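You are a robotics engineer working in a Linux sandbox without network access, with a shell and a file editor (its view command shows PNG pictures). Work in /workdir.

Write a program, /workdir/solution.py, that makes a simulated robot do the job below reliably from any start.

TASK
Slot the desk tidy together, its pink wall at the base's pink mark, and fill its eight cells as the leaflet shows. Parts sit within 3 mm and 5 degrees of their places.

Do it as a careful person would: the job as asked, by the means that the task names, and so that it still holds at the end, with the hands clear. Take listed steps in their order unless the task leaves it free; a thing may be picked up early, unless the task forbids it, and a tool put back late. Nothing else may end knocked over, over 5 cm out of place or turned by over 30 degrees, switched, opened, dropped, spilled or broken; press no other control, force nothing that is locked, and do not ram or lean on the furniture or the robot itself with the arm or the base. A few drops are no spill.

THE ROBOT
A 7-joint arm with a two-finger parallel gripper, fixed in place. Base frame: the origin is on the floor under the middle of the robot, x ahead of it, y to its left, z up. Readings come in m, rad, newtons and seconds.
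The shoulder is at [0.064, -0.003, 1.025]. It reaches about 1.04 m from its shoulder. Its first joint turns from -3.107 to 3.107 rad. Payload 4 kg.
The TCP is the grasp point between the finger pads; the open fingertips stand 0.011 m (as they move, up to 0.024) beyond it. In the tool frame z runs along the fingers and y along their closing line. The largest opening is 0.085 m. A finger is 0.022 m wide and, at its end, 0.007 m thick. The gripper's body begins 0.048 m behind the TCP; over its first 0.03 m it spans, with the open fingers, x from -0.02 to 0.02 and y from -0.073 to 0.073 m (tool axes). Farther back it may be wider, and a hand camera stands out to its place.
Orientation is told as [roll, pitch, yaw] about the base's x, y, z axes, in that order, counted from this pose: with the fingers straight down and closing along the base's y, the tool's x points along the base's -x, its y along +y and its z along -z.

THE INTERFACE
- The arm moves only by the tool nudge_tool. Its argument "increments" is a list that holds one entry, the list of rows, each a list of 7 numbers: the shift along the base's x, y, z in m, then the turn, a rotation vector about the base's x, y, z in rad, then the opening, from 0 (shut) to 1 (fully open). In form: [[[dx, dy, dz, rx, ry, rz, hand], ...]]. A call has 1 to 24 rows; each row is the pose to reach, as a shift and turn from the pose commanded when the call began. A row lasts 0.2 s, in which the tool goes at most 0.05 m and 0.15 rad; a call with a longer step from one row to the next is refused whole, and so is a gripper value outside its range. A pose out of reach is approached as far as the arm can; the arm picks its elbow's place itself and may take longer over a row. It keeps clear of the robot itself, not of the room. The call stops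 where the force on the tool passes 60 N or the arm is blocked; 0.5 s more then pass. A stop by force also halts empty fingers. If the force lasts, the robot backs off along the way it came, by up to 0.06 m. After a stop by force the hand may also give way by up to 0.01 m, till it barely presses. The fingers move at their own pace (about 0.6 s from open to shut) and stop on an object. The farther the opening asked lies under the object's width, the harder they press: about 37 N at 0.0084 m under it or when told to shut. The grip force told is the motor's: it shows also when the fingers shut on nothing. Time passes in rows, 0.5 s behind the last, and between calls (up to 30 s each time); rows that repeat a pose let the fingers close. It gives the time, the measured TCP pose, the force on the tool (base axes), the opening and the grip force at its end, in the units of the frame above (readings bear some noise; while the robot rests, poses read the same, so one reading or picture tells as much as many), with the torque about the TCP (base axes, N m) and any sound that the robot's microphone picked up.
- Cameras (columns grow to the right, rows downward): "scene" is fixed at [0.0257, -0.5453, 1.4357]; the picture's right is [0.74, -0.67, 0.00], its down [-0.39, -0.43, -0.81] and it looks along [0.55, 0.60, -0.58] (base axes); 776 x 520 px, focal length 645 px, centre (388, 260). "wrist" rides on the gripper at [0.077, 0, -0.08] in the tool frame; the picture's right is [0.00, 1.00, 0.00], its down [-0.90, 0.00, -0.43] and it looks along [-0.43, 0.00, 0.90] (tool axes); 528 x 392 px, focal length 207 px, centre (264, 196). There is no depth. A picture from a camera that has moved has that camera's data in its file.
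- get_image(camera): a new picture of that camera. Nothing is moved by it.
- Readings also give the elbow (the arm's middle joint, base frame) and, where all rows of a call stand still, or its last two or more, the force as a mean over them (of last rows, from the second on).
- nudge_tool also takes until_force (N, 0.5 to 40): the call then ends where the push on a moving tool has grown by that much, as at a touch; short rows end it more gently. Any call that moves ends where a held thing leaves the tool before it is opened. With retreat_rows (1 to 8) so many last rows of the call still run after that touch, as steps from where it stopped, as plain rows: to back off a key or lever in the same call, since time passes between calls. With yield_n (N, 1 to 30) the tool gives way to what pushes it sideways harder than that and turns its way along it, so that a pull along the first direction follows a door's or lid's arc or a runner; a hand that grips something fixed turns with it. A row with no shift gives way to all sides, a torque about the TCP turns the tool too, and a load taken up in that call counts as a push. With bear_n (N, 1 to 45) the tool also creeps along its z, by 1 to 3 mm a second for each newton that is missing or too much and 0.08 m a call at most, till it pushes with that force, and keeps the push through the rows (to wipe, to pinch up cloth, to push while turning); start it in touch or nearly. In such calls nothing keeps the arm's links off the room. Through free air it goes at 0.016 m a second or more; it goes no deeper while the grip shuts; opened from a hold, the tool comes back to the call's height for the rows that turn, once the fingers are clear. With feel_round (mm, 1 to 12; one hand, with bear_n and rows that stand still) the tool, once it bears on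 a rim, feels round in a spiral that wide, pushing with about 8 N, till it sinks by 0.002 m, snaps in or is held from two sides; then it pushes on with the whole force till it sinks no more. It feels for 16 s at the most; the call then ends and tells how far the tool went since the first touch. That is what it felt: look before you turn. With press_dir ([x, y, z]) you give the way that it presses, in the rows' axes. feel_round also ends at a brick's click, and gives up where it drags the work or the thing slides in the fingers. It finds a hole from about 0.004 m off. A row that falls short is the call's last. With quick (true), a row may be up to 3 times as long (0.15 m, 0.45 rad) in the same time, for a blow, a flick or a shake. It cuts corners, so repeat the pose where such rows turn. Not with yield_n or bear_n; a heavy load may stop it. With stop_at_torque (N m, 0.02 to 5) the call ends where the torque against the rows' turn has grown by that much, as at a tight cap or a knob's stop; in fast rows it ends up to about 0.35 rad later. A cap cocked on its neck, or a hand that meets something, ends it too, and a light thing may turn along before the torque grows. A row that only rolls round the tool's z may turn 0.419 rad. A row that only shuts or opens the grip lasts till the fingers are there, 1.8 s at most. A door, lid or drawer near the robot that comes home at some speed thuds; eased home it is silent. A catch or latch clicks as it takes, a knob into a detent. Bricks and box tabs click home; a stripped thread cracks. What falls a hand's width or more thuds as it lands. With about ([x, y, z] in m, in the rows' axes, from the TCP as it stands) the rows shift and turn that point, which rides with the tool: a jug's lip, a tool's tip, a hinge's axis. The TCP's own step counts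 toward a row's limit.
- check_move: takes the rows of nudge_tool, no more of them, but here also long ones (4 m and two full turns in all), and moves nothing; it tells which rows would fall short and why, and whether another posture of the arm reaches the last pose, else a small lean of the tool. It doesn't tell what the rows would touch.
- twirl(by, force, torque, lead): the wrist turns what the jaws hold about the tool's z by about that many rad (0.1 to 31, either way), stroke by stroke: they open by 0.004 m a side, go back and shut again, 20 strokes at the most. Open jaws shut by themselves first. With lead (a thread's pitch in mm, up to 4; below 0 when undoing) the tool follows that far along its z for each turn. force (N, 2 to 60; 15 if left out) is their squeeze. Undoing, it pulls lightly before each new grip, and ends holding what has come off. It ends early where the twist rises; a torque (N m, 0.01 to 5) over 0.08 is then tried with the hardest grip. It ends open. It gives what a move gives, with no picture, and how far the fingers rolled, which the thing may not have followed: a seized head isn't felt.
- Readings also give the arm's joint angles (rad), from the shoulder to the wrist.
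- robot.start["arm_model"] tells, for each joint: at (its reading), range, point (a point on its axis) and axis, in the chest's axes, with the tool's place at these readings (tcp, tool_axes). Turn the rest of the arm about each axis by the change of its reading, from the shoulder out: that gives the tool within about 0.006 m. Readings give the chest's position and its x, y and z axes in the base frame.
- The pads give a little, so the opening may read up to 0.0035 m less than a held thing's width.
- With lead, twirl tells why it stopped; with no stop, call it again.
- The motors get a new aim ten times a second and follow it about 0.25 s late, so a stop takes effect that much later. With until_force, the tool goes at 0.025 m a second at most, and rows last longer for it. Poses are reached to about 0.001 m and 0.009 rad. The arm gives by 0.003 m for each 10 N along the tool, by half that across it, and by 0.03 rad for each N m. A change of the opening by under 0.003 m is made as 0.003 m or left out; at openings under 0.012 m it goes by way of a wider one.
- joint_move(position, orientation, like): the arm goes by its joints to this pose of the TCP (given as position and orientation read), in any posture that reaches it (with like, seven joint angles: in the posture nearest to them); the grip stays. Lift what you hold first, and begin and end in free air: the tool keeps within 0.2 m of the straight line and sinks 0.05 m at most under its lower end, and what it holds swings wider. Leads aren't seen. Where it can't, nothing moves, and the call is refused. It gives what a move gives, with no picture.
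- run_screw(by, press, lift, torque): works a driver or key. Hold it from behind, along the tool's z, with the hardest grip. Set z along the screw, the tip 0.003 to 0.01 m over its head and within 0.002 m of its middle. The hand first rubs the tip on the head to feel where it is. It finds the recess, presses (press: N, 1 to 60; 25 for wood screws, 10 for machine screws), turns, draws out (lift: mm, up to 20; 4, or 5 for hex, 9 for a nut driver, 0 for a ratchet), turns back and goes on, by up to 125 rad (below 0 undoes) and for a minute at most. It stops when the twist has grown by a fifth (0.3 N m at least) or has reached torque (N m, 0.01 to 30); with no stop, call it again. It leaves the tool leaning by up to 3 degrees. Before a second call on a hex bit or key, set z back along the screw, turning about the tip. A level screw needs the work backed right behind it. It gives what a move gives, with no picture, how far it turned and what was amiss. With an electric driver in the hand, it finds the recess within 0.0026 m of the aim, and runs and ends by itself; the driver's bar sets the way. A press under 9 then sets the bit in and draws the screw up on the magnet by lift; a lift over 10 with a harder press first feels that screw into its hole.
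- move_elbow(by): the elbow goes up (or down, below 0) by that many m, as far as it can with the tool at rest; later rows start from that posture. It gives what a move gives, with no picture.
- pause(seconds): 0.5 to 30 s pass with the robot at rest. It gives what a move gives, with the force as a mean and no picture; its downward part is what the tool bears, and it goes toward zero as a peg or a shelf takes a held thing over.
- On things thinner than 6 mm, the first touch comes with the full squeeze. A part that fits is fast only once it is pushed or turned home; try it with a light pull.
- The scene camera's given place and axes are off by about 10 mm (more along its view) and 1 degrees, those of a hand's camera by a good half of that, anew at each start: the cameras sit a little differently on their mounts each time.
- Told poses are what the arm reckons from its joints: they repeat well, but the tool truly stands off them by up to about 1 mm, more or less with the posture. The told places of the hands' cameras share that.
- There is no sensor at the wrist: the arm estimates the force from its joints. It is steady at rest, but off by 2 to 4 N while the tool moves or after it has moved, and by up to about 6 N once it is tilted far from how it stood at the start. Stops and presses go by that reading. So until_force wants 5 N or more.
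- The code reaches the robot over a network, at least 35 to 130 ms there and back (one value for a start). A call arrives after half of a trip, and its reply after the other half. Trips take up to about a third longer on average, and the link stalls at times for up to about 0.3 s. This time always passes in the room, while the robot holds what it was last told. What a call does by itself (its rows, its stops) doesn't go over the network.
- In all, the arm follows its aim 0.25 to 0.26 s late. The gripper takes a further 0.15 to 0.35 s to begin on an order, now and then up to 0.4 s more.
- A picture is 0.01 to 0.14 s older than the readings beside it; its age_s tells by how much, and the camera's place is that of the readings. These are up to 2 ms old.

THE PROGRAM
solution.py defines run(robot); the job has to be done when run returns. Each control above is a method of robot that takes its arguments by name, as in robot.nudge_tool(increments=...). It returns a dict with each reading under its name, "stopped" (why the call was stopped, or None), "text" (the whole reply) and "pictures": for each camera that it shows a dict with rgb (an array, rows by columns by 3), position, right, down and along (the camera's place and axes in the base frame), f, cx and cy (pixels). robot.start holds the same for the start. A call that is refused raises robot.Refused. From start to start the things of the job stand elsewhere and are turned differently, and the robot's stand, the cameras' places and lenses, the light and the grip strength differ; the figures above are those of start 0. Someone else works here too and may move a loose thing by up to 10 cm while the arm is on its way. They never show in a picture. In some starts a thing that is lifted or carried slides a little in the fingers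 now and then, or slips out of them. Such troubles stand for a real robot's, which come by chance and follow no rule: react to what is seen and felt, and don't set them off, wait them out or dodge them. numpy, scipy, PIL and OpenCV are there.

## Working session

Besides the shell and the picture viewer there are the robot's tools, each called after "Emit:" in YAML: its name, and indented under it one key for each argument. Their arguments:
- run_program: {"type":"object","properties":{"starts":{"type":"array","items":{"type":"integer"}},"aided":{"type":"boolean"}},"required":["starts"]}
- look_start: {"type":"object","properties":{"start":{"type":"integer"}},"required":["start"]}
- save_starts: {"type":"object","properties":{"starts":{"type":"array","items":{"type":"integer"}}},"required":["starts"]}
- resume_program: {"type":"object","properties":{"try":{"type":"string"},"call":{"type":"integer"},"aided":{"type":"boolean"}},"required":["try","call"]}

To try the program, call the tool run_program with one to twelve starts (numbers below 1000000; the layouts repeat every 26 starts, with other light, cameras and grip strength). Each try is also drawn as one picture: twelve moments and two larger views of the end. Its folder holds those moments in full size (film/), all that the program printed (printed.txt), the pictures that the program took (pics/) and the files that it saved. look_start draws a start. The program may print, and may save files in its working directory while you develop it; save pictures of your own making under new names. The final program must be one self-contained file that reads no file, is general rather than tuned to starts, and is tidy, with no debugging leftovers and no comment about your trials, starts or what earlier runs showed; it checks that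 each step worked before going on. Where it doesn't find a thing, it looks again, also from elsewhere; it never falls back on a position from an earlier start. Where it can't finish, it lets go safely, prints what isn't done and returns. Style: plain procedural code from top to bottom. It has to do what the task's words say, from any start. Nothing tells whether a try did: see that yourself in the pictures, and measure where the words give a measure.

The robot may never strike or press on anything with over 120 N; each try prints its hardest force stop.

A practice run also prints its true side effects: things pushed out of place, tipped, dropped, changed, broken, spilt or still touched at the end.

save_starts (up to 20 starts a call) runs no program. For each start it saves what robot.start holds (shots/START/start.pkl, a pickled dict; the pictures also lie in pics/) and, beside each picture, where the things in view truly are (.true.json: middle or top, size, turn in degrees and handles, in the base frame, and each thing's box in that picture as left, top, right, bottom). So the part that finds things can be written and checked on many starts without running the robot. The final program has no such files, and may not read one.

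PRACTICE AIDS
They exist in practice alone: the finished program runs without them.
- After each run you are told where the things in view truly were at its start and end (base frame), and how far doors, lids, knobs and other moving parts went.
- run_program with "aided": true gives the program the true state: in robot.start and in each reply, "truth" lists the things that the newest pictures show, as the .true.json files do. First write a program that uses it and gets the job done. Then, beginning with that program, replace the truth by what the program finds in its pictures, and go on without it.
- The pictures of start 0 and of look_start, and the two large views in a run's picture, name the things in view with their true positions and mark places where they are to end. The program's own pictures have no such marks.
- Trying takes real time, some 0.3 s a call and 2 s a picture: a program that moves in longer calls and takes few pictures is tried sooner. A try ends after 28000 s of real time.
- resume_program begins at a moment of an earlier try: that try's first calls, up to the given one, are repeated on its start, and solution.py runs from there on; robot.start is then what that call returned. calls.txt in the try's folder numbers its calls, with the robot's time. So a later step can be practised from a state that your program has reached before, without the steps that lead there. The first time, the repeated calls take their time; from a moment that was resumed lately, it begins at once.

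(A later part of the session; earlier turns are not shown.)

```bash
cd /workdir && cat src/a_shapes.py src/b_vision.py
```

```text
"""Slots the desk tidy together and fills it as the leaflet shows, guided by the wrist camera.

Every thing is modelled as a few convex, coloured pieces. The same models serve to find the things in the
pictures and to keep the hand clear of them. Poses are 4 x 4 matrices in m, shapes are given in mm.
"""
import functools
import itertools
from types import SimpleNamespace

import cv2
import numpy as np
from scipy.ndimage import map_coordinates
from scipy.spatial import ConvexHull
from scipy.spatial.transform import Rotation

MM = 0.001
inverse = np.linalg.inv


# ---------------------------------------------------------------- poses

def pose(position=(0, 0, 0), rotation=np.eye(3)):
    matrix = np.eye(4)
    matrix[:3, :3], matrix[:3, 3] = rotation, position
    return matrix


def shift(x, y, z):
    return pose((x, y, z))


def turn(axis, degrees):
    c, s = np.cos(np.radians(degrees)), np.sin(np.radians(degrees))
    i, j = {'x': (1, 2), 'y': (2, 0), 'z': (0, 1)}[axis]
    matrix = np.eye(4)
    matrix[i, i], matrix[i, j], matrix[j, i], matrix[j, j] = c, -s, s, c
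    return matrix


def twist(six):
    """The pose for a shift and a rotation vector."""
    return pose(six[:3], Rotation.from_rotvec(six[3:]).as_matrix())


def untwist(matrix):
    return np.r_[matrix[:3, 3], Rotation.from_matrix(matrix[:3, :3]).as_rotvec()]


def about(point, motion):
    """The motion, made about the point instead of the origin."""
    return pose(point) @ motion @ pose(-point)


def is_near(first, second, distance, angle):
    miss = untwist(inverse(first) @ second)
    return np.linalg.norm(miss[:3]) < distance and np.linalg.norm(miss[3:]) < angle


def apply(matrix, points):
    return points @ matrix[:3, :3].T + matrix[:3, 3]


def unit(vectors):
    return vectors / (np.linalg.norm(vectors, axis=-1, keepdims=True) + 1e-12)


def heading(vector):
    return np.degrees(np.arctan2(vector[1], vector[0]))


def tilt(vector):
    """Degrees between a unit vector and straight up."""
    return np.degrees(np.arccos(np.clip(vector[2], -1, 1)))


def tool_pose(position, spin, lean=0, side=0):
    """Fingers down and the camera towards the heading spin; with lean the fingers point ahead of it."""
    return pose(position) @ turn('z', spin) @ turn('y', -lean) @ turn('x', 180 + side)


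# ---------------------------------------------------------------- shapes

def piece(colour, corners):
    corners = np.array(list(corners), float) * MM
    planes = np.unique(np.round(ConvexHull(corners).equations, 6), axis=0)
    return SimpleNamespace(colour=colour, corners=corners, planes=planes)


def block(colour, x, y, z):
    return piece(colour, itertools.product(x, y, z))


def drum(colour, *rings):
    """A round piece through rings of (radius, height)."""
    angles = np.linspace(0, 2 * np.pi, 24, endpoint=False)
    return piece(colour, [(r * np.cos(a), r * np.sin(a), z) for r, z in rings for a in angles])


def board(colour, outline):
    return piece(colour, [(x, y, z) for x, z in outline for y in (-3, 3)])


def thing(name, kind, colour, pieces, **more):
    corners = np.vstack([p.corners for p in pieces])
    middle = (corners.min(0) + corners.max(0)) / 2
    return SimpleNamespace(name=name, kind=kind, colour=colour, pieces=pieces, corners=corners, middle=middle,
                           radius=np.linalg.norm(corners - middle, axis=1).max(), top=corners[:, 2].max(),
                           planes=np.vstack([p.planes for p in pieces]),
                           firsts=np.cumsum([0] + [len(p.planes) for p in pieces[:-1]]),
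                           hull=piece(colour, corners / MM).planes, is_wall=kind in ('long', 'cross'),
                           pose=None, last_seen=None, seat=None, placed=False,
                           moves=0, misses=0, seatings=0, presses=0, doubts=0, **more)


def make_base():
    """Origin in the middle of the top face, the pink mark towards -x."""
    slots = [block('hole', (x - 3.25, x + 3.25), (y - 12.4, y + 12.4), (0, 0.02))
             for x in (-48, 0, 48) for y in (-72, 72)]
    return thing('base', 'base', 'wood', [block('wood', (-68, 68), (-120, 120), (-15, 0)),
                                          block('pink', (-67.5, -60.5), (-30, 30), (0, 0.02))] + slots)


def make_wall(name, kind, colour, outlines, creases, top_edge, **more):
    """The creases are the corners of its outline. An edge's frame lies on the middle of that edge, with z outwards."""
    half = max(x for x, _ in creases) * MM
    ends = [shift(side * half, 0, apply(top_edge, np.array([side * half, 0, 0]))[2] / 2) @ turn('y', side * 90)
            for side in (-1, 1)]
    return thing(name, kind, colour, [board(colour, outline) for outline in outlines], width=6 * MM,
                 creases=np.array([(x, 0, z) for x, z in creases]) * MM, top_edge=top_edge,
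                 edges=np.array([top_edge, turn('x', 180)] + ends), **more)


def make_long_wall(colour, height):
    """Origin in the middle of the edge that rests on the base, x along the wall."""
    half = height / 2
    ends = [-108] + [x + side for x in (-96, -48, 0, 48, 96) for side in (-3.35, 3.35)] + [108]
    strip = [(-108, 0), (108, 0), (108, half), (-108, half)]
    teeth = [[(a, half), (b, half), (b, height - 2.5), (b - 2.5, height), (a + 2.5, height), (a, height - 2.5)]
             for a, b in zip(ends[::2], ends[1::2])]
    tabs = [[(x - 12, 0), (x + 12, 0), (x + 12, -7.5), (x + 10.5, -9), (x - 10.5, -9), (x - 12, -7.5)]
            for x in (-72, 72)]
    creases = [corner for corner in sum(teeth, strip) if corner not in strip[2:]]
    return make_wall(colour + ' wall', 'long', colour, [strip] + teeth + tabs, creases, shift(0, 0, height * MM))


def make_cross_wall(number):
    """Origin in the middle of the lower edge, the tall end towards +x."""
    ends = [-60, -51.35, -44.65, -3.35, 3.35, 44.65, 51.35, 60]
    outlines = [[(a, foot), (b, foot), (b, 52 + b / 4), (a, 52 + a / 4)]
                for a, b, foot in zip(ends, ends[1:], (0, 20, 0, 26, 0, 32, 0))]
    notches = [[(a, 0), (b, 0), (b, foot), (a, foot)] for a, b, foot in zip(ends[1::2], ends[2::2], (20, 26, 32))]
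    return make_wall(f'cross wall {number}', 'cross', 'white', outlines, [(60, 0), (60, 67), (-60, 37), (-60, 0)],
                     shift(0, 0, 52 * MM) @ turn('y', -14), notches=[board('hole', n).corners for n in notches])


def make_box(name, height):
    """Origin in the middle of the foot, as for all items."""
    colour = name.split()[0]
    ends = (0, 0.22 * height, 0.3 * height, height)
    pieces = [block(c, (-18, 18), (-18, 18), z) for c, z in zip((colour, 'white', colour), zip(ends, ends[1:]))]
    return thing(name, 'box', colour, pieces, width=36 * MM, body=height * MM)


def make_tube(name, width, ends, spout=()):
    """A round item whose bands are by turns white and coloured; the last one is a little wider."""
    colour, r = name.split()[0], width / 2
    pieces = [drum('white', (r - 2, 0), (r - 0.5, 2), (r - 0.5, ends[0]))]
    for band, low, high in zip(itertools.cycle((colour, 'white')), ends, ends[1:]):
        radius = r if high == ends[-1] else r - 0.4
        pieces.append(drum(band, (radius, low), (radius, high)))
    pieces += [drum(colour, *rings) for rings in spout]
    return thing(name, 'tube', colour, pieces, width=width * MM, body=ends[-1] * MM)


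def make_items():
    return [make_tube('green bottle', 36, (5.5, 15, 20, 80, 85), [((10.5, 85), (10.5, 102)), ((3.5, 102), (2, 115))]),
            make_box('orange box', 100),
            make_tube('purple tube', 36, (5.5, 15, 20, 75.5, 81, 100)),
            make_box('blue box', 94),
            make_tube('red pot', 36, (5.5, 10.5, 14.5, 49.3, 54.7, 72)),
            make_box('black box', 72),
            make_tube('yellow pot', 36, (5.5, 10.5, 14.5, 49.3, 54.7, 72)),
            make_tube('teal stick', 33, (5.5, 10.5, 14.5, 45.5, 51, 82))]


def fingertip(opening):
    """How far the fingertips stand beyond the TCP."""
    return np.sqrt(0.0575 ** 2 - (opening / 2 - 0.0057) ** 2) - 0.033


def make_hand(opening):
    """The fingers and the hand in the tool frame, for an opening in m."""
    h, tip = opening / MM / 2, fingertip(opening) / MM
    knuckle = (55.5 + h * 0.153, -64 - h * 0.54)
    pieces = []
    for s in (-1, 1):
        pieces.append(block('hand', (-11, 11), (s * h, s * (h + 7)), (tip - 37.5, tip)))
        pieces.append(block('hand', (-7.5, 7.5), (s * h, s * (h + 13.5)), (tip - 40, tip - 6)))
        pieces.append(piece('hand', [(u, s * (h + y), tip - z) for x, y, z in (
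            (7.5, 0, 37), (7.5, 13.5, 37), (13.5, 27, 45), (13.5, 32, 49), (13.5, 32, 58), (13.5, 0, 58))
            for u in (-x, x)]))
        for x, a, b in ((13.5, (h + 25, tip - 52), knuckle), (19.5, (h + 7.5, tip - 45), (13.2, -77.5))):
            pieces.append(piece('hand', [(u, s * (y + dy), z + dz) for u in (-x, x) for y, z in (a, b)
                                         for dy, dz in ((-7, 0), (7, 0), (0, -7), (0, 7))]))
    pieces.append(block('hand', (-30, 30), (-43, 43), (-90, -60)))
    return thing('hand', 'hand', 'hand', pieces)


def points_on(pieces, spacing):
    """Points all over and through some pieces."""
    lines = np.vstack([np.linspace(a, b, int(np.linalg.norm(b - a) / spacing) + 2)
                       for part in pieces for a, b in itertools.combinations(part.corners, 2)])
    spread = np.unique(np.round(lines / spacing / 1.5), axis=0, return_index=True)[1]
    return np.vstack([part.corners for part in pieces] + [lines[spread]])


@functools.lru_cache
def hand_points(opening):
    """Points all over the fingers, and over the wrist and the camera with some room to spare."""
    bulk = [drum('hand', (48, -80), (55, -130), (55, -340)), block('hand', (-66, -35), (-28, 28), (-133, -67)),
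            block('hand', (30, 111), (-30, 30), (-128, -67)), block('hand', (0, 93), (-53, 53), (-178, -122))]
    return np.vstack([points_on(make_hand(opening).pieces, 4 * MM), points_on(bulk, 14 * MM)])


def clearance(w, points, obstacles):
    """How far at least the points are from the obstacles, up to 3 cm. Room above table and mat counts more."""
    gap = min(0.03, 2.5 * (points[:, 2].min() - w.table))
    for one in obstacles:
        local = apply(inverse(one.pose), points)
        near = local[((local > one.corners.min(0) - gap) & (local < one.corners.max(0) + gap)).all(1)]
        if len(near):
            outside = (near @ one.hull[:, :3].T + one.hull[:, 3]).max(1).min()
            gap = min(gap, 2.5 * outside if one.kind == 'mat' else outside)
        if gap < 0:
            break
    return gap


def cast(things, origin, rays):
    """For each unit ray: how far it goes, and the colour that it meets first."""
    depth, colours = np.full(len(rays), np.inf), np.full(len(rays), '', object)
    for one in things:
        centre = apply(one.pose, one.middle) - origin
        near = np.flatnonzero(centre @ centre - (rays @ centre) ** 2 < one.radius ** 2)
        if not len(near):
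            continue
        height = one.planes[:, :3] @ apply(inverse(one.pose), origin) + one.planes[:, 3]
        rate = rays[near] @ (one.pose[:3, :3] @ one.planes[:, :3].T) + 1e-12
        crossing = -height / rate
        enter = np.maximum.reduceat(np.where(rate < 0, crossing, 0), one.firsts, axis=1)
        leave = np.minimum.reduceat(np.where(rate > 0, crossing, np.inf), one.firsts, axis=1)
        enter[enter >= leave] = np.inf
        first, hit = enter.argmin(1), enter.min(1)
        nearer = hit < depth[near]
        depth[near[nearer]] = hit[nearer]
        colours[near[nearer]] = np.array([p.colour for p in one.pieces], object)[first[nearer]]
    return depth, colours


# ---------------------------------------------------------------- pictures

MOUNT = shift(0.077, 0, -0.08) @ turn('y', -25.5) @ turn('z', 90)
WOOD = np.array([150., 119., 80.])
# colour: (hue, its tolerance, least saturation)
HUES = {'red': (1, 9, 0.55), 'orange': (22, 6.5, 0.68), 'wood': (33, 6, 0.35), 'yellow': (48, 10, 0.62),
        'green': (118, 26, 0.35), 'teal': (175, 22, 0.35), 'blue': (224, 18, 0.4), 'purple': (278, 22, 0.35),
        'pink': (336, 15, 0.3)}


def ramp(values, low, high):
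    return np.clip((values - low) / (high - low), 0, 1)


def make_view(picture, opening):
    """A wrist picture with the tool pose that it was taken from."""
    axes = Rotation.from_matrix(np.column_stack([picture[k] for k in ('right', 'down', 'along')])).as_matrix()
    return SimpleNamespace(rgb=picture['rgb'], f=picture['f'], centre=np.array([picture['cx'], picture['cy']]) - 0.5,
                           told=pose(picture['position'], axes) @ inverse(MOUNT), opening=opening, maps={})


def tool_of(w, view):
    return pose(-w.offset) @ view.told


def camera_of(w, view):
    return tool_of(w, view) @ w.mount


def to_pixels(view, local):
    """Pixels for points in the camera's frame."""
    return local[..., :2] / np.maximum(local[..., 2:], 1e-3) * view.f + view.centre


def project(w, view, points):
    return to_pixels(view, apply(inverse(camera_of(w, view)), points))


def rays_of(view, camera, pixels):
    return unit(np.column_stack([(pixels - view.centre) / view.f, np.ones(len(pixels))])) @ camera[:3, :3].T


def sample(image, pixels):
    return map_coordinates(image, [pixels[..., 1], pixels[..., 0]], order=1, mode='constant')


def silhouette(w, view, things):
    """A mask, a little too large, of where the things show."""
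    mask = np.zeros(view.rgb.shape[:2], np.float32)
    for one in things:
        to_camera = inverse(camera_of(w, view)) @ one.pose
        for part in one.pieces:
            local = apply(to_camera, part.corners)
            if local[:, 2].min() > 0.002:
                cv2.fillConvexPoly(mask, cv2.convexHull(np.round(to_pixels(view, local)).astype(np.int32)), 1)
    return cv2.dilate(mask, np.ones((7, 7), np.uint8))


def shade(w, view, colour):
    """How much each pixel is of a colour, from 0 to 1; 'free' is what the hand doesn't hide."""
    if colour in view.maps:
        return view.maps[colour]
    if colour == 'free':
        hand = make_hand(view.opening)
        hand.pose = tool_of(w, view)
        result = 1 - silhouette(w, view, [hand])
        result[int(view.centre[1] + 0.78 * view.f):] = 0
    elif colour == 'rgb':
        result = view.rgb * w.balance
    elif colour == 'hsv':
        result = cv2.cvtColor(cv2.GaussianBlur(shade(w, view, 'rgb'), (0, 0), 0.6) / 255, cv2.COLOR_RGB2HSV)
    else:
        hue, saturation, value = np.moveaxis(shade(w, view, 'hsv'), 2, 0)
        if colour == 'hole':
            around = cv2.morphologyEx(value, cv2.MORPH_CLOSE, np.ones((27, 27), np.uint8))
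            result = ramp(1 - value / (around + 0.01), 0.15, 0.55)
        elif colour == 'white':
            result = ramp(saturation, 0.38, 0.18) * ramp(value, 0.2, 0.35)
        elif colour == 'black':
            result = ramp(saturation, 0.65, 0.5) * ramp(value + 0.28 * saturation, 0.36, 0.28)
        else:
< truncated lines 341-527 >
...- silhouette(w, view, known))
        weight = cv2.remap(free, pixels, None, cv2.INTER_LINEAR) * (rays[..., 2] ** 2 / (rays ** 2).sum(2)) ** 4
        total += weight * cv2.remap(sum(shade(w, view, c) for c in colours), pixels, None, cv2.INTER_LINEAR)
        count += weight
    return total / np.maximum(count, 0.003)


def stamp(corners_list, placing, size):
    """The top view of some pieces as a small picture in the table's grid."""
    picture = np.zeros((size * 4, size * 4), np.uint8)
    for corners in corners_list:
        spots = apply(placing, corners)[:, 1::-1] / CELL * 4 + size * 2 - 0.5
        cv2.fillConvexPoly(picture, cv2.convexHull(np.round(spots).astype(np.int32)), 255)
    return cv2.resize(picture, (size, size), interpolation=cv2.INTER_AREA).astype(np.float32) / 255


def propose(evidence, corners_list, rest, yaws, count, gap):
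    """The likeliest poses at which a footprint, resting so, fills the evidence and has none from a gap around it."""
    cells = int(gap / CELL)
    reach = max(np.linalg.norm(apply(rest, c)[:, :2], axis=1).max() for c in corners_list)
    size = 2 * (int(reach / CELL) + cells) + 11
    best, best_yaw = np.full(evidence.shape, -1.0, np.float32), np.zeros(evidence.shape)
    for yaw in yaws:
        inside = stamp(corners_list, turn('z', yaw) @ rest, size)
        grown = cv2.dilate(inside, cv2.getStructuringElement(cv2.MORPH_ELLIPSE, (2 * cells + 1,) * 2))
        around = cv2.dilate(grown, np.ones((7, 7))) - grown
        score = cv2.filter2D(evidence, -1, inside / inside.sum() - around / around.sum())
        best_yaw[score > best] = yaw
        best = np.maximum(best, score)
    found = []
    while len(found) < count and best.max() > 0.12:
        at = np.unravel_index(best.argmax(), best.shape)
        found.append(shift(*GRID[at], 0) @ turn('z', best_yaw[at]) @ rest)
        cv2.fillConvexPoly(best, cv2.convexHull(cells_of(apply(found[-1], np.vstack(corners_list)))), -1)
        cv2.circle(best, (int(at[1]), int(at[0])), 12, -1, -1)
    return found


def find_base(w, views, base, height):
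    """Finds the bare base by its six slots and its mark."""
    evidence = layer(w, views, ('hole', 'pink'), height)
    marks, tried = [p.corners for p in base.pieces[1:]], []
    for guess in propose(evidence, marks, shift(0, 0, height), range(0, 360, 3), 4, 0.002):
        base.pose = guess
        tried.append((fit(w, views, [base], [], slack_of(20, 20, 15, 1, 1, 10)), base.pose))
    found, base.pose = max(tried, key=lambda t: t[0], default=(0, None))
    return found


def beyond_mat(w, points):
    """How far the points are outside the mat's edges, seen from above."""
    mat = w.scenery[0]
    return (np.abs(points[..., :2] - mat.pose[:2, 3]) - mat.corners.max(0)[:2]).max(-1)


def guesses(w, views, one, others, count):
    """Poses in which the thing might stand or lie on the table."""
    corners, floor = [p.corners for p in one.pieces], w.table + 3 * MM
    known = [other for other in others if other.kind != 'base']
    near_mat = (beyond_mat(w, GRID) < (0.01 if one.colour == 'white' else 0.25)).astype(np.float32)

    def evidence(height, widest):
        seen = layer(w, views, [one.colour], height, known)
        return near_mat * cv2.morphologyEx(seen, cv2.MORPH_TOPHAT, np.ones((int(widest / CELL) | 1,) * 2))

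    if one.is_wall:
        foot = w.mat - one.corners[:, 2].min()
        seen = evidence(foot + (one.top - 4 * MM if one.kind == 'long' else 0.034), 0.04)
        found = propose(seen, corners, shift(0, 0, foot), range(0, 180, 3), count, 0.006)
        return found + [p @ turn('z', 180) for p in found if one.kind == 'cross']
    seen = np.minimum(evidence(floor + 0.012, 0.08), evidence(floor + one.body - 0.008, 0.08))
    standing = propose(seen, corners, shift(0, 0, floor), range(0, 90, 15) if one.kind == 'box' else [0], count, 0.01)
    lying = propose(evidence(floor + 0.7 * one.width, 0.08), corners,
                    shift(-one.top / 2, 0, floor + one.width / 2) @ turn('y', 90), range(0, 180, 10), count, 0.01)
    return standing + lying + [p @ shift(0, 0, one.top) @ turn('x', 180) for p in lying]


def guesses_by_notches(w, views, one, others):
    """Poses in which a cross wall might lie flat beside the mat. It is as white as the table, but for its notches."""
    dark = layer(w, views, ['hole'], w.mat, others) * (np.abs(beyond_mat(w, GRID) - 0.04) < 0.06)
    return [guess for face in (90, -90) for guess in propose(
        dark, one.notches, shift(0, 0, w.table + 4 * MM) @ turn('x', face), range(0, 360, 5), 3, 0.002)]


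def coverage(w, views, one, others):
    """How much of the thing's visible surface has its colour, and how many pixels that is judged by.

    The colour tells little where the same is behind the thing, as the table is for white. A long wall looks much
    the same all along, so its colour counts against it where it shows beyond its ends.
    """
    region = one
    if one.kind == 'long':
        region = thing('', '', one.colour, [block(one.colour, (-150, 150), (-3, 3), (0, one.top / MM))])
        region.pose = one.pose
    total = count = telling = 0.0
    for view in views:
        pixels, camera = project(w, view, apply(one.pose, region.corners)), camera_of(w, view)
        low, high = np.maximum(pixels.min(0), 0), np.minimum(pixels.max(0), view.rgb.shape[1::-1])
        if (high - low).min() < 1:
            continue
        step, eye = max(1.5, np.sqrt(np.prod(high - low) / 2500)), camera[:3, 3]
        pixels = np.stack(np.meshgrid(*(np.arange(a, b, step) for a, b in zip(low, high))), -1).reshape(-1, 2)
        pixels = pixels[sample(shade(w, view, 'free'), pixels) > 0.99]
        pixels = pixels[cast([region], eye, rays_of(view, camera, pixels))[1] == one.colour]
        rays, seen = rays_of(view, camera, pixels), sample(shade(w, view, one.colour), pixels)
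        depth, backdrop = cast(others, eye, rays)
        backdrop[np.isinf(depth) & (beyond_mat(w, eye + rays * (w.mat - eye[2]) / rays[:, 2:]) > -0.004)] = 'white'
        shows, vague = cast([one], eye, rays)[0] < depth, backdrop == one.colour
        total += step ** 2 * (seen * np.where(vague, 0.075, 1))[shows].sum()
        count += step ** 2 * (np.where(vague, 0.15, 1)[shows].sum() + (region is not one) * seen[~shows & ~vague].sum())
        telling += step ** 2 * (shows & ~vague).sum()
    return total / (count + 1), telling


def best_fit(w, views, one, others, starts, slack, spans, frame=None):
    """Fits the thing from each of some poses and leaves it at the best. Gives its rating."""
    tried = []
    for one.pose in starts:
        share = fit(w, views, [one], others, slack, spans, frame)
        tried.append((share * coverage(w, views, one, others)[0], one.pose))
    rating, one.pose = max(tried, key=lambda t: t[0])
    return rating


def squared(one):
    """The nearest pose in which the thing stands upright or lies level."""
    up = one.pose[2, :3]
    wanted = np.eye(3)[np.abs(up).argmax()] * np.sign(up[np.abs(up).argmax()])
    if one.kind == 'tube' and abs(up[2]) < 0.7:
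        wanted = unit(up * (1, 1, 0))
    return one.pose @ about(one.middle, twist(np.r_[0, 0, 0, np.cross(wanted, up)]))


def settle(w, views, one, others, spans=(8, 5, 3, 2)):
    """Fits a thing at rest and rates the result. It is taken to lean only if that fits better."""
    given, square = one.pose, squared(one)
    slack = slack_of(6, 6, 1, 0.5, 0.5, 5) if one.is_wall else slack_of(8, 8, 3, 0.2, 0.2, 12)
    rating = best_fit(w, views, one, others, [square], slack, spans)
    if one.is_wall and rating > 0.05:
        starts = [one.pose @ shift(x * MM, 0, 0) for x in (0, -12, 12, -24, 24, -44, 44)]
        rating = best_fit(w, views, one, others, starts, slack, spans[1:])
    elif 0.1 < rating < 0.45:
        starts = [shift(x * MM, y * MM, 0) @ one.pose for x, y in ((0, 0), (6, 0), (-6, 0), (0, 6), (0, -6))]
        rating = best_fit(w, views, one, others, starts + [square], slack, (4, 3, 2))
    level_pose = one.pose
    beyond = beyond_mat(w, apply(one.pose, np.vstack([one.middle, one.corners])))
    doubtful = rating < (0.55 if one.is_wall else 0.2) or (beyond[0] > -0.003 and beyond.min() < 0)
    if (doubtful and rating > 0.05) or tilt(square[:3, :3] @ given[2, :3]) > 2:
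        pitched = [level_pose @ shift(0, 0, 0.006) @ turn('y', a) for a in (-5, 5) if one.is_wall and rating > 0.2]
        leaning = best_fit(w, views, one, others, [given, level_pose] + pitched, slack_of(5, 5, 3, 6, 6, 5), spans[1:])
        rating, one.pose = (leaning, one.pose) if leaning > 1.2 * rating else (rating, level_pose)
    return rating


def nearest_views(w, views, one, count):
    """The views that show the thing from nearest by."""
    corners, middle = apply(one.pose, one.corners), apply(one.pose, one.middle)
    showing = [v for v in views if sample(shade(w, v, 'free'), project(w, v, corners)).mean() > 0.3]
    return sorted(showing, key=lambda v: np.linalg.norm(camera_of(w, v)[:3, 3] - middle))[:count]


def search(w, views, one, others, starts):
    """The poses in which the thing may rest near these, each with its rating."""
    results = []
    for one.pose in starts:
        near = nearest_views(w, views, one, 3)
        if near:
            results.append((settle(w, near, one, others), one.pose))
    one.pose = None
    return results


def colour_gauge(w, views, colour, others):
    """A function that tells for points in space how well the views agree that something of this colour is there."""
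    solids, maps = others + [one for one in w.scenery if one.kind != 'slope'], []
    for view in views:
        camera, seen = camera_of(w, view), cv2.GaussianBlur(shade(w, view, colour), (0, 0), 1)[::2, ::2]
        pixels = 2.0 * np.indices(seen.shape)[::-1].reshape(2, -1).T
        depth, colours = cast(solids, camera[:3, 3], rays_of(view, camera, pixels))
        colours[np.isinf(depth)] = 'white'
        useless = (colours == colour).reshape(seen.shape) | (shade(w, view, 'free')[::2, ::2] < 1)
        depth = np.where(cv2.dilate(useless.astype(np.uint8), np.ones((3, 3))), -1, depth.reshape(seen.shape))
        maps.append((view, inverse(camera).astype(np.float32), np.pad(seen, 1), np.pad(depth, 1, constant_values=-1)))

    def gauge(points):
        total, count, points = 0.2, 0.7, points.astype(np.float32)
        for view, to_camera, seen, depth in maps:
            local = apply(to_camera, points)
            column, row = np.clip(to_pixels(view, local) / 2 + 1.5, 0, np.array(seen.shape[::-1]) - 1).astype(int).T
            shows = np.linalg.norm(local, axis=1) < depth[row, column] + 0.002
            total, count = total + shows * seen[row, column], count + shows
        return total / count * (points[:, 2] > w.table)

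    return gauge


def rim_of(one, margin):
    """Points all round a wall, in its plane and a little outside its outline."""
    flat = one.corners[:, ::2] + margin * np.sign(one.corners - one.middle)[:, ::2]
    ring = flat[ConvexHull(flat).vertices]
    ring = np.vstack([np.linspace(a, b, int(np.linalg.norm(b - a) / 0.02 + 0.7), endpoint=False)
                      for a, b in zip(ring, np.roll(ring, 1, axis=0))])
    return np.insert(ring, 1, 0, axis=1)


NK = 0.6


def hunt(w, views, one, others):
    """Like search, but for any pose at all: many trial poses grope their way into the thing's colour."""
    gauge, random = colour_gauge(w, views, one.colour, others), w.random
    points = np.vstack([0.85 * p.corners + 0.15 * p.corners.mean(0) for p in one.pieces if p.colour == one.colour])
    points = points[np.unique(np.round(points / 0.012), axis=0, return_index=True)[1]] - one.middle

    weights = np.full(len(points), 1 / len(points))
    if one.is_wall:
        rim = rim_of(one, 0.005) - one.middle
        points, weights = np.vstack([points, rim]), np.r_[weights, np.full(len(rim), -0.7 / len(rim))]

    cues = [(gauge, points, weights)]
    if one.kind == 'cross':
        gaps = np.array([(n[:, 0].mean(), 0, z * n[:, 2].max()) for n in one.notches for z in (0.3, 0.55, 0.8)])
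        gaps = np.vstack([gaps + (x, 0, 0) for x in (0, -0.008, 0.008)]) - one.middle
        cues.append((colour_gauge(w, views, 'hole', others), gaps, np.repeat((NK, -NK / 2, -NK / 2), 9) / 9))

    def rate(middles, turns):
        turned = turns.as_matrix().transpose(0, 2, 1)
        return sum(tell((middles[:, None] + spots @ turned).reshape(-1, 3)).reshape(len(middles), -1) @ shares
                   for tell, spots, shares in cues)

    spots = GRID[::3, ::3][(np.abs(GRID[::3, ::3] - w.base.pose[:2, 3]) < (0.28, 0.55)).all(2)]
    spots = np.vstack([np.column_stack([spots, np.full(len(spots), w.mat + z)]) for z in np.arange(0.004, 0.14, 0.01)])
    chances = gauge(spots).astype(float) ** 12
    middles = spots[random.choice(len(spots), 6000, p=chances / chances.sum())]
    turns = Rotation.from_quat(random.normal(size=(len(middles), 4)))
    rates = rate(middles, turns)
    for keep, stride in zip(np.geomspace(600, 60, 90).astype(int), np.geomspace(0.015, 0.0015, 90)):
        best = np.argsort(-rates)[:keep]
        middles, turns, rates = middles[best], turns[best], rates[best]
        steps = random.normal(size=(keep, 6)) * random.uniform(0, stride, (keep, 6))
        moved, turned = middles + steps[:, :3], turns * Rotation.from_rotvec(steps[:, 3:] / 0.03)
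        better = rate(moved, turned) > rates
        middles[better] = moved[better]
        turns = Rotation.from_quat(np.where(better[:, None], turned.as_quat(), turns.as_quat()))
        rates = rate(middles, turns)
    results, tried = [], []
    for k in np.argsort(-rates):
        one.pose = pose(middles[k], turns[k].as_matrix()) @ pose(-one.middle)
        extent = np.r_[middles[k], np.ptp(apply(one.pose, one.corners), axis=0)]
        near = nearest_views(w, views, one, 4)
        if near and len(tried) < 4 and all(np.abs(extent - other).max() > 0.008 for other in tried):
            tried.append(extent)
            flips = [one.pose @ about(one.middle, turn(axis, angle)) for axis, angle in
                     [('x', 0), ('x', 180), ('y', 180), ('z', 180)][:4 if one.kind == 'cross' else 2]]
            best_fit(w, near, one, others, flips, slack_of(6, 6, 6, 10, 10, 10), (10, 6, 4, 3, 2))
            results.append((settle(w, near, one, others), one.pose))
    one.pose = None
    return results


def find_mat(w, views):
    """The middle of the mat that the base lies on, and its depth and length in mm."""
    wood = layer(w, views, ['wood'], w.mat, [one for one in w.things if one.pose is not None and one.kind != 'base'])
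    patches = cv2.morphologyEx((wood > 0.5).astype(np.uint8), cv2.MORPH_OPEN, np.ones((9, 9)))
    labels = cv2.connectedComponents(patches)[1]
    under_base = tuple(np.round((w.base.pose[:2, 3] - GRID[0, 0]) / CELL).astype(int))
    spots = GRID[labels == labels[under_base]]
    low, high = spots.min(0), spots.max(0)
    return shift(*(low + high) / 2, w.mat), *(high - low) / MM
```

```bash
cd /workdir && sed -n 75,275p src/b_vision.py
```

```text
        hue, saturation, value = np.moveaxis(shade(w, view, 'hsv'), 2, 0)
        if colour == 'hole':
            around = cv2.morphologyEx(value, cv2.MORPH_CLOSE, np.ones((27, 27), np.uint8))
            result = ramp(1 - value / (around + 0.01), 0.15, 0.55)
        elif colour == 'white':
            result = ramp(saturation, 0.38, 0.18) * ramp(value, 0.2, 0.35)
        elif colour == 'black':
            result = ramp(saturation, 0.65, 0.5) * ramp(value + 0.28 * saturation, 0.36, 0.28)
        else:
            middle, tolerance, least = HUES[colour]
            off = np.abs((hue - middle + 180) % 360 - 180)
            result = (ramp(off, 1.4 * tolerance, 0.8 * tolerance) * ramp(saturation, least - 0.1, least + 0.05)
                      * ramp(value, 0.06, 0.12))
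    view.maps[colour] = result.astype(np.float32)
    return view.maps[colour]


# ---------------------------------------------------------------- fitting models to pictures

def outline(w, view, group, others):
    """Points on the borders of the group's pieces that should show in the view.

    Gives the points, their pixels, the outward directions in the picture, and the colours inside and outside.
    """
    camera = camera_of(w, view)
    points, ahead, colours = [], [], []
    for one in group:
        to_camera = inverse(camera) @ one.pose
        for part in one.pieces:
            local = apply(to_camera, part.corners)
            if part.colour == 'wood' or local[:, 2].min() < 0.01:
                continue
            pixels = to_pixels(view, local)
            ring = cv2.convexHull(pixels.astype(np.float32), returnPoints=False).ravel()
            lengths = np.linalg.norm(pixels[np.roll(ring, -1)] - pixels[ring], axis=1)
            marks = np.r_[0, np.cumsum(lengths)]
            along = np.linspace(0, marks[-1], int(np.clip(marks[-1] / 3, 8, 120)), endpoint=False) + 0.5
            edge = np.clip(np.searchsorted(marks, along) - 1, 0, len(ring) - 1)
            a, b = part.corners[ring[edge]], part.corners[np.roll(ring, -1)[edge]]
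            spot = a + (b - a) * np.clip((along - marks[edge]) / (lengths[edge] + 1e-9), 0, 1)[:, None]
            points.append(apply(one.pose, spot))
            ahead.append(apply(one.pose, spot + unit(b - a) * 1e-4))
            colours += [part.colour] * len(spot)
    if not points:
        return np.zeros((0, 3)), np.zeros((0, 2)), np.zeros((0, 2)), np.zeros((0, 2), object)
    points, colours = np.vstack(points), np.array(colours, object)
    pixels = project(w, view, points)
    normals = unit(project(w, view, np.vstack(ahead)) - pixels) @ np.array([[0, -1], [1, 0]])
    free = shade(w, view, 'free')
    keep = np.flatnonzero(np.minimum(sample(free, pixels + 3 * normals), sample(free, pixels - 3 * normals)) > 0.99)
    points, pixels, normals, colours = points[keep], pixels[keep], normals[keep], colours[keep]
    scene, origin = group + others, camera[:3, 3]
    depth, inside = cast(scene, origin, rays_of(view, camera, pixels - 0.3 * normals))
    beyond, outside = cast(scene, origin, rays_of(view, camera, pixels + 2 * normals))
    reach = np.linalg.norm(points - origin, axis=1)
    keep = (inside == colours) & (outside != colours) & (depth > reach - 0.006) & (beyond > reach - 0.012)
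    return points[keep], pixels[keep], normals[keep], np.column_stack([inside, outside])[keep]


def find_edges(w, view, pixels, normals, colours, span):
    """Looks across each border for the step from its colour to another. Gives the offsets and the steps' sizes."""
    steps = np.arange(-span - 3, span + 3.01, 0.5)
    track = pixels[:, None] + steps[None, :, None] * normals[:, None]
    rgb = shade(w, view, 'rgb')
    profile = np.stack([sample(rgb[..., k], track) for k in range(3)], -1)
    slope = np.linalg.norm(profile[:, 5:-3] - profile[:, 3:-5], axis=2)
    match, white = np.zeros(track.shape[:2]), colours[:, 0] == 'white'
    for colour in set(colours[:, 0]):
        match[colours[:, 0] == colour] = sample(shade(w, view, colour), track[colours[:, 0] == colour])
    drop = match[:, :-8] - match[:, 8:]
    drop[white] = np.maximum(drop, 0.5 * ramp(slope, 10, 20) * np.minimum(match[:, :-8], match[:, 8:]))[white]
    for colour in set(colours[white, 1]) - {'', 'wood'}:
        banded = white & (colours[:, 1] == colour)
        beyond = sample(shade(w, view, colour), track[banded])
        drop[banded] = beyond[:, 8:] - beyond[:, :-8]
    free = sample(shade(w, view, 'free'), track) > 0.99
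    drop, steps = np.clip(drop, 0, 1) * free[:, :-8] * free[:, 8:], steps[4:-4]
    merit = np.minimum(slope, 25 + 0.1 * slope) * drop * np.exp(-0.5 * (steps / (span + 1)) ** 2)
    rows, best = np.arange(len(pixels)), merit.argmax(1)
    close = np.abs(steps[None] - steps[best][:, None]) <= 1.0
    best = (slope * close).argmax(1)
    close = np.abs(steps[None] - steps[best][:, None]) <= 1.5
    weight = np.clip(slope - 0.6 * slope[rows, best][:, None], 0, None) * close + 1e-9
    blur = (colours == 'black') @ (0.5, -0.5)  # black looks half a pixel smaller than it is
    return (weight * steps).sum(1) / weight.sum(1) + blur, drop[rows, best] * ramp(slope[rows, best], 4, 10)


def edge_equations(w, view, group, others, span):
    """Per border point: the point, how its pixel moves outwards as it moves, the offset found and its weight."""
    points, pixels, normals, colours = outline(w, view, group, others)
    if not len(points):
        return points, points, np.zeros(0), np.zeros(0)
    offsets, sizes = find_edges(w, view, pixels, normals, colours, span)
    camera = camera_of(w, view)
    local = apply(inverse(camera), points)
    inwards = -(normals * local[:, :2]).sum(1) / local[:, 2]
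    gradient = np.column_stack([normals, inwards]) * (view.f / local[:, 2:]) @ camera[:3, :3].T
    return points, gradient, offsets, ramp(sizes, 0.2, 0.5)


def motion_rows(frame, points, gradient):
    """How the pixels move with a twist of the points in this frame."""
    local, along = apply(inverse(frame), points), gradient @ frame[:3, :3]
    return np.hstack([along, np.cross(local, along)])


def solve(rows, offsets, weights, drift, slack, scale):
    """Robust least squares step. The unknowns have drifted from where they are expected within their slack."""
    step = np.zeros(len(slack))
    for width in (4 * scale, 2 * scale, scale, scale, scale):
        robust = weights / (1 + ((rows @ step - offsets) / width) ** 2)
        scaled = rows * slack
        step = slack * np.linalg.solve(scaled.T @ (scaled * robust[:, None]) + np.eye(len(slack)),
                                       scaled.T @ (robust * offsets) - drift / slack)
    return step


def slack_of(x=0.0, y=0.0, z=0.0, roll=0.0, pitch=0.0, yaw=0.0):
    """How far a fit may expect to move, in mm and degrees."""
    return np.r_[np.array([x, y, z]) * MM, np.radians([roll, pitch, yaw])] + 1e-7


def fit(w, views, group, others, slack, spans=(6, 4, 3, 2), frame=None):
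    """Moves the group as one body onto the edges in the views. Gives the share of its borders that is found.

    In that share the few borders that alone tell of some way of moving count for more.
    """
    frame = pose(apply(group[0].pose, group[0].middle)) if frame is None else frame
    starts, total = [one.pose for one in group], np.eye(4)
    for span in spans:
        parts = [edge_equations(w, view, group, others, span) for view in views]
        points, gradient, offsets, weights = (np.concatenate(p) for p in zip(*parts))
        if weights.sum() < 8:
            return 0.0
        rows = motion_rows(frame @ total, points, gradient)
        step = solve(rows, offsets, 0.2 * weights, untwist(total), slack, 0.25 * span)
        total = total @ twist(step)
        for one, start in zip(group, starts):
            one.pose = frame @ total @ inverse(frame) @ start
    leverage = (rows @ inverse(rows.T @ rows + np.diag(slack_of(1, 1, 1, 1, 1, 1) ** -2)) * rows).sum(1)
    found = weights * (np.abs(rows @ step - offsets) < 1.0)
    return np.average(found, weights=leverage) * len(found) / (len(found) + 15)


def calibrate(w, views, base, spans):
    """Fits the camera's place on the hand together with the base's pose. Gives the share of borders found."""
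    frame, first, total, found = base.pose, w.mount, np.zeros(12), 0.0
    slack = np.r_[slack_of(30, 30, 10, yaw=10), slack_of(10, 10, 10, 1.5, 1.5, 1.5)]
    for span in spans:
        parts = []
        for view in views:
            points, gradient, offsets, weights = edge_equations(w, view, [base], [], span)
            parts.append((np.hstack([motion_rows(base.pose, points, gradient),
                                     -motion_rows(camera_of(w, view), points, gradient)]), offsets, weights))
        rows, offsets, weights = (np.concatenate(p) for p in zip(*parts))
        step = solve(rows, offsets, weights, total, slack, 0.25 * span)
        total += step
        base.pose, w.mount = frame @ twist(total[:6]), first @ twist(total[6:])
        found = (weights * (np.abs(rows @ step - offsets) < 1.0)).sum() / (len(weights) + 15)
    for view in views:
        view.maps.pop('free', None)
    return found


def balance_colours(w, views, base):
    """Sets the colour gains so that the base's bare top looks as wood does under white light."""
    spots = apply(base.pose, np.array(list(itertools.product((-0.024, 0, 0.024), (-0.04, -0.02, 0, 0.02, 0.04), [0]))))
    seen = []
    for view in views:
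        pixels = project(w, view, spots)
        pixels = pixels[sample(shade(w, view, 'free'), pixels) > 0.99]
        seen.append(np.column_stack([sample(view.rgb[..., k].astype(float), pixels) for k in range(3)]))
        view.maps.clear()
    w.balance = WOOD / np.median(np.vstack(seen), axis=0)


# ---------------------------------------------------------------- searching the table

CELL = 2 * MM
GRID = np.stack(np.meshgrid(np.arange(0.15, 0.95, CELL), np.arange(-0.65, 0.85, CELL), indexing='ij'), -1)


def cells_of(points):
    """The column and row of the table's grid under each point."""
    return np.round((points[:, 1::-1] - GRID[0, 0, ::-1]) / CELL).astype(np.int32)


def layer(w, views, colours, height, known=()):
    """A map of the table at one height: how well the views agree on these colours. Steep views count most."""
    spots = np.dstack([GRID, np.full(GRID.shape[:2], height)]).astype(np.float32)
    total, count = np.zeros((2,) + GRID.shape[:2], np.float32)
    for view in views:
        camera = camera_of(w, view).astype(np.float32)
        rays = spots - camera[:3, 3]
        pixels = to_pixels(view, rays @ camera[:3, :3]).astype(np.float32)
        free = shade(w, view, 'free') * (1 - silhouette(w, view, known))
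        weight = cv2.remap(free, pixels, None, cv2.INTER_LINEAR) * (rays[..., 2] ** 2 / (rays ** 2).sum(2)) ** 4
        total += weight * cv2.remap(sum(shade(w, view, c) for c in colours), pixels, None, cv2.INTER_LINEAR)
        count += weight
    return total / np.maximum(count, 0.003)
```

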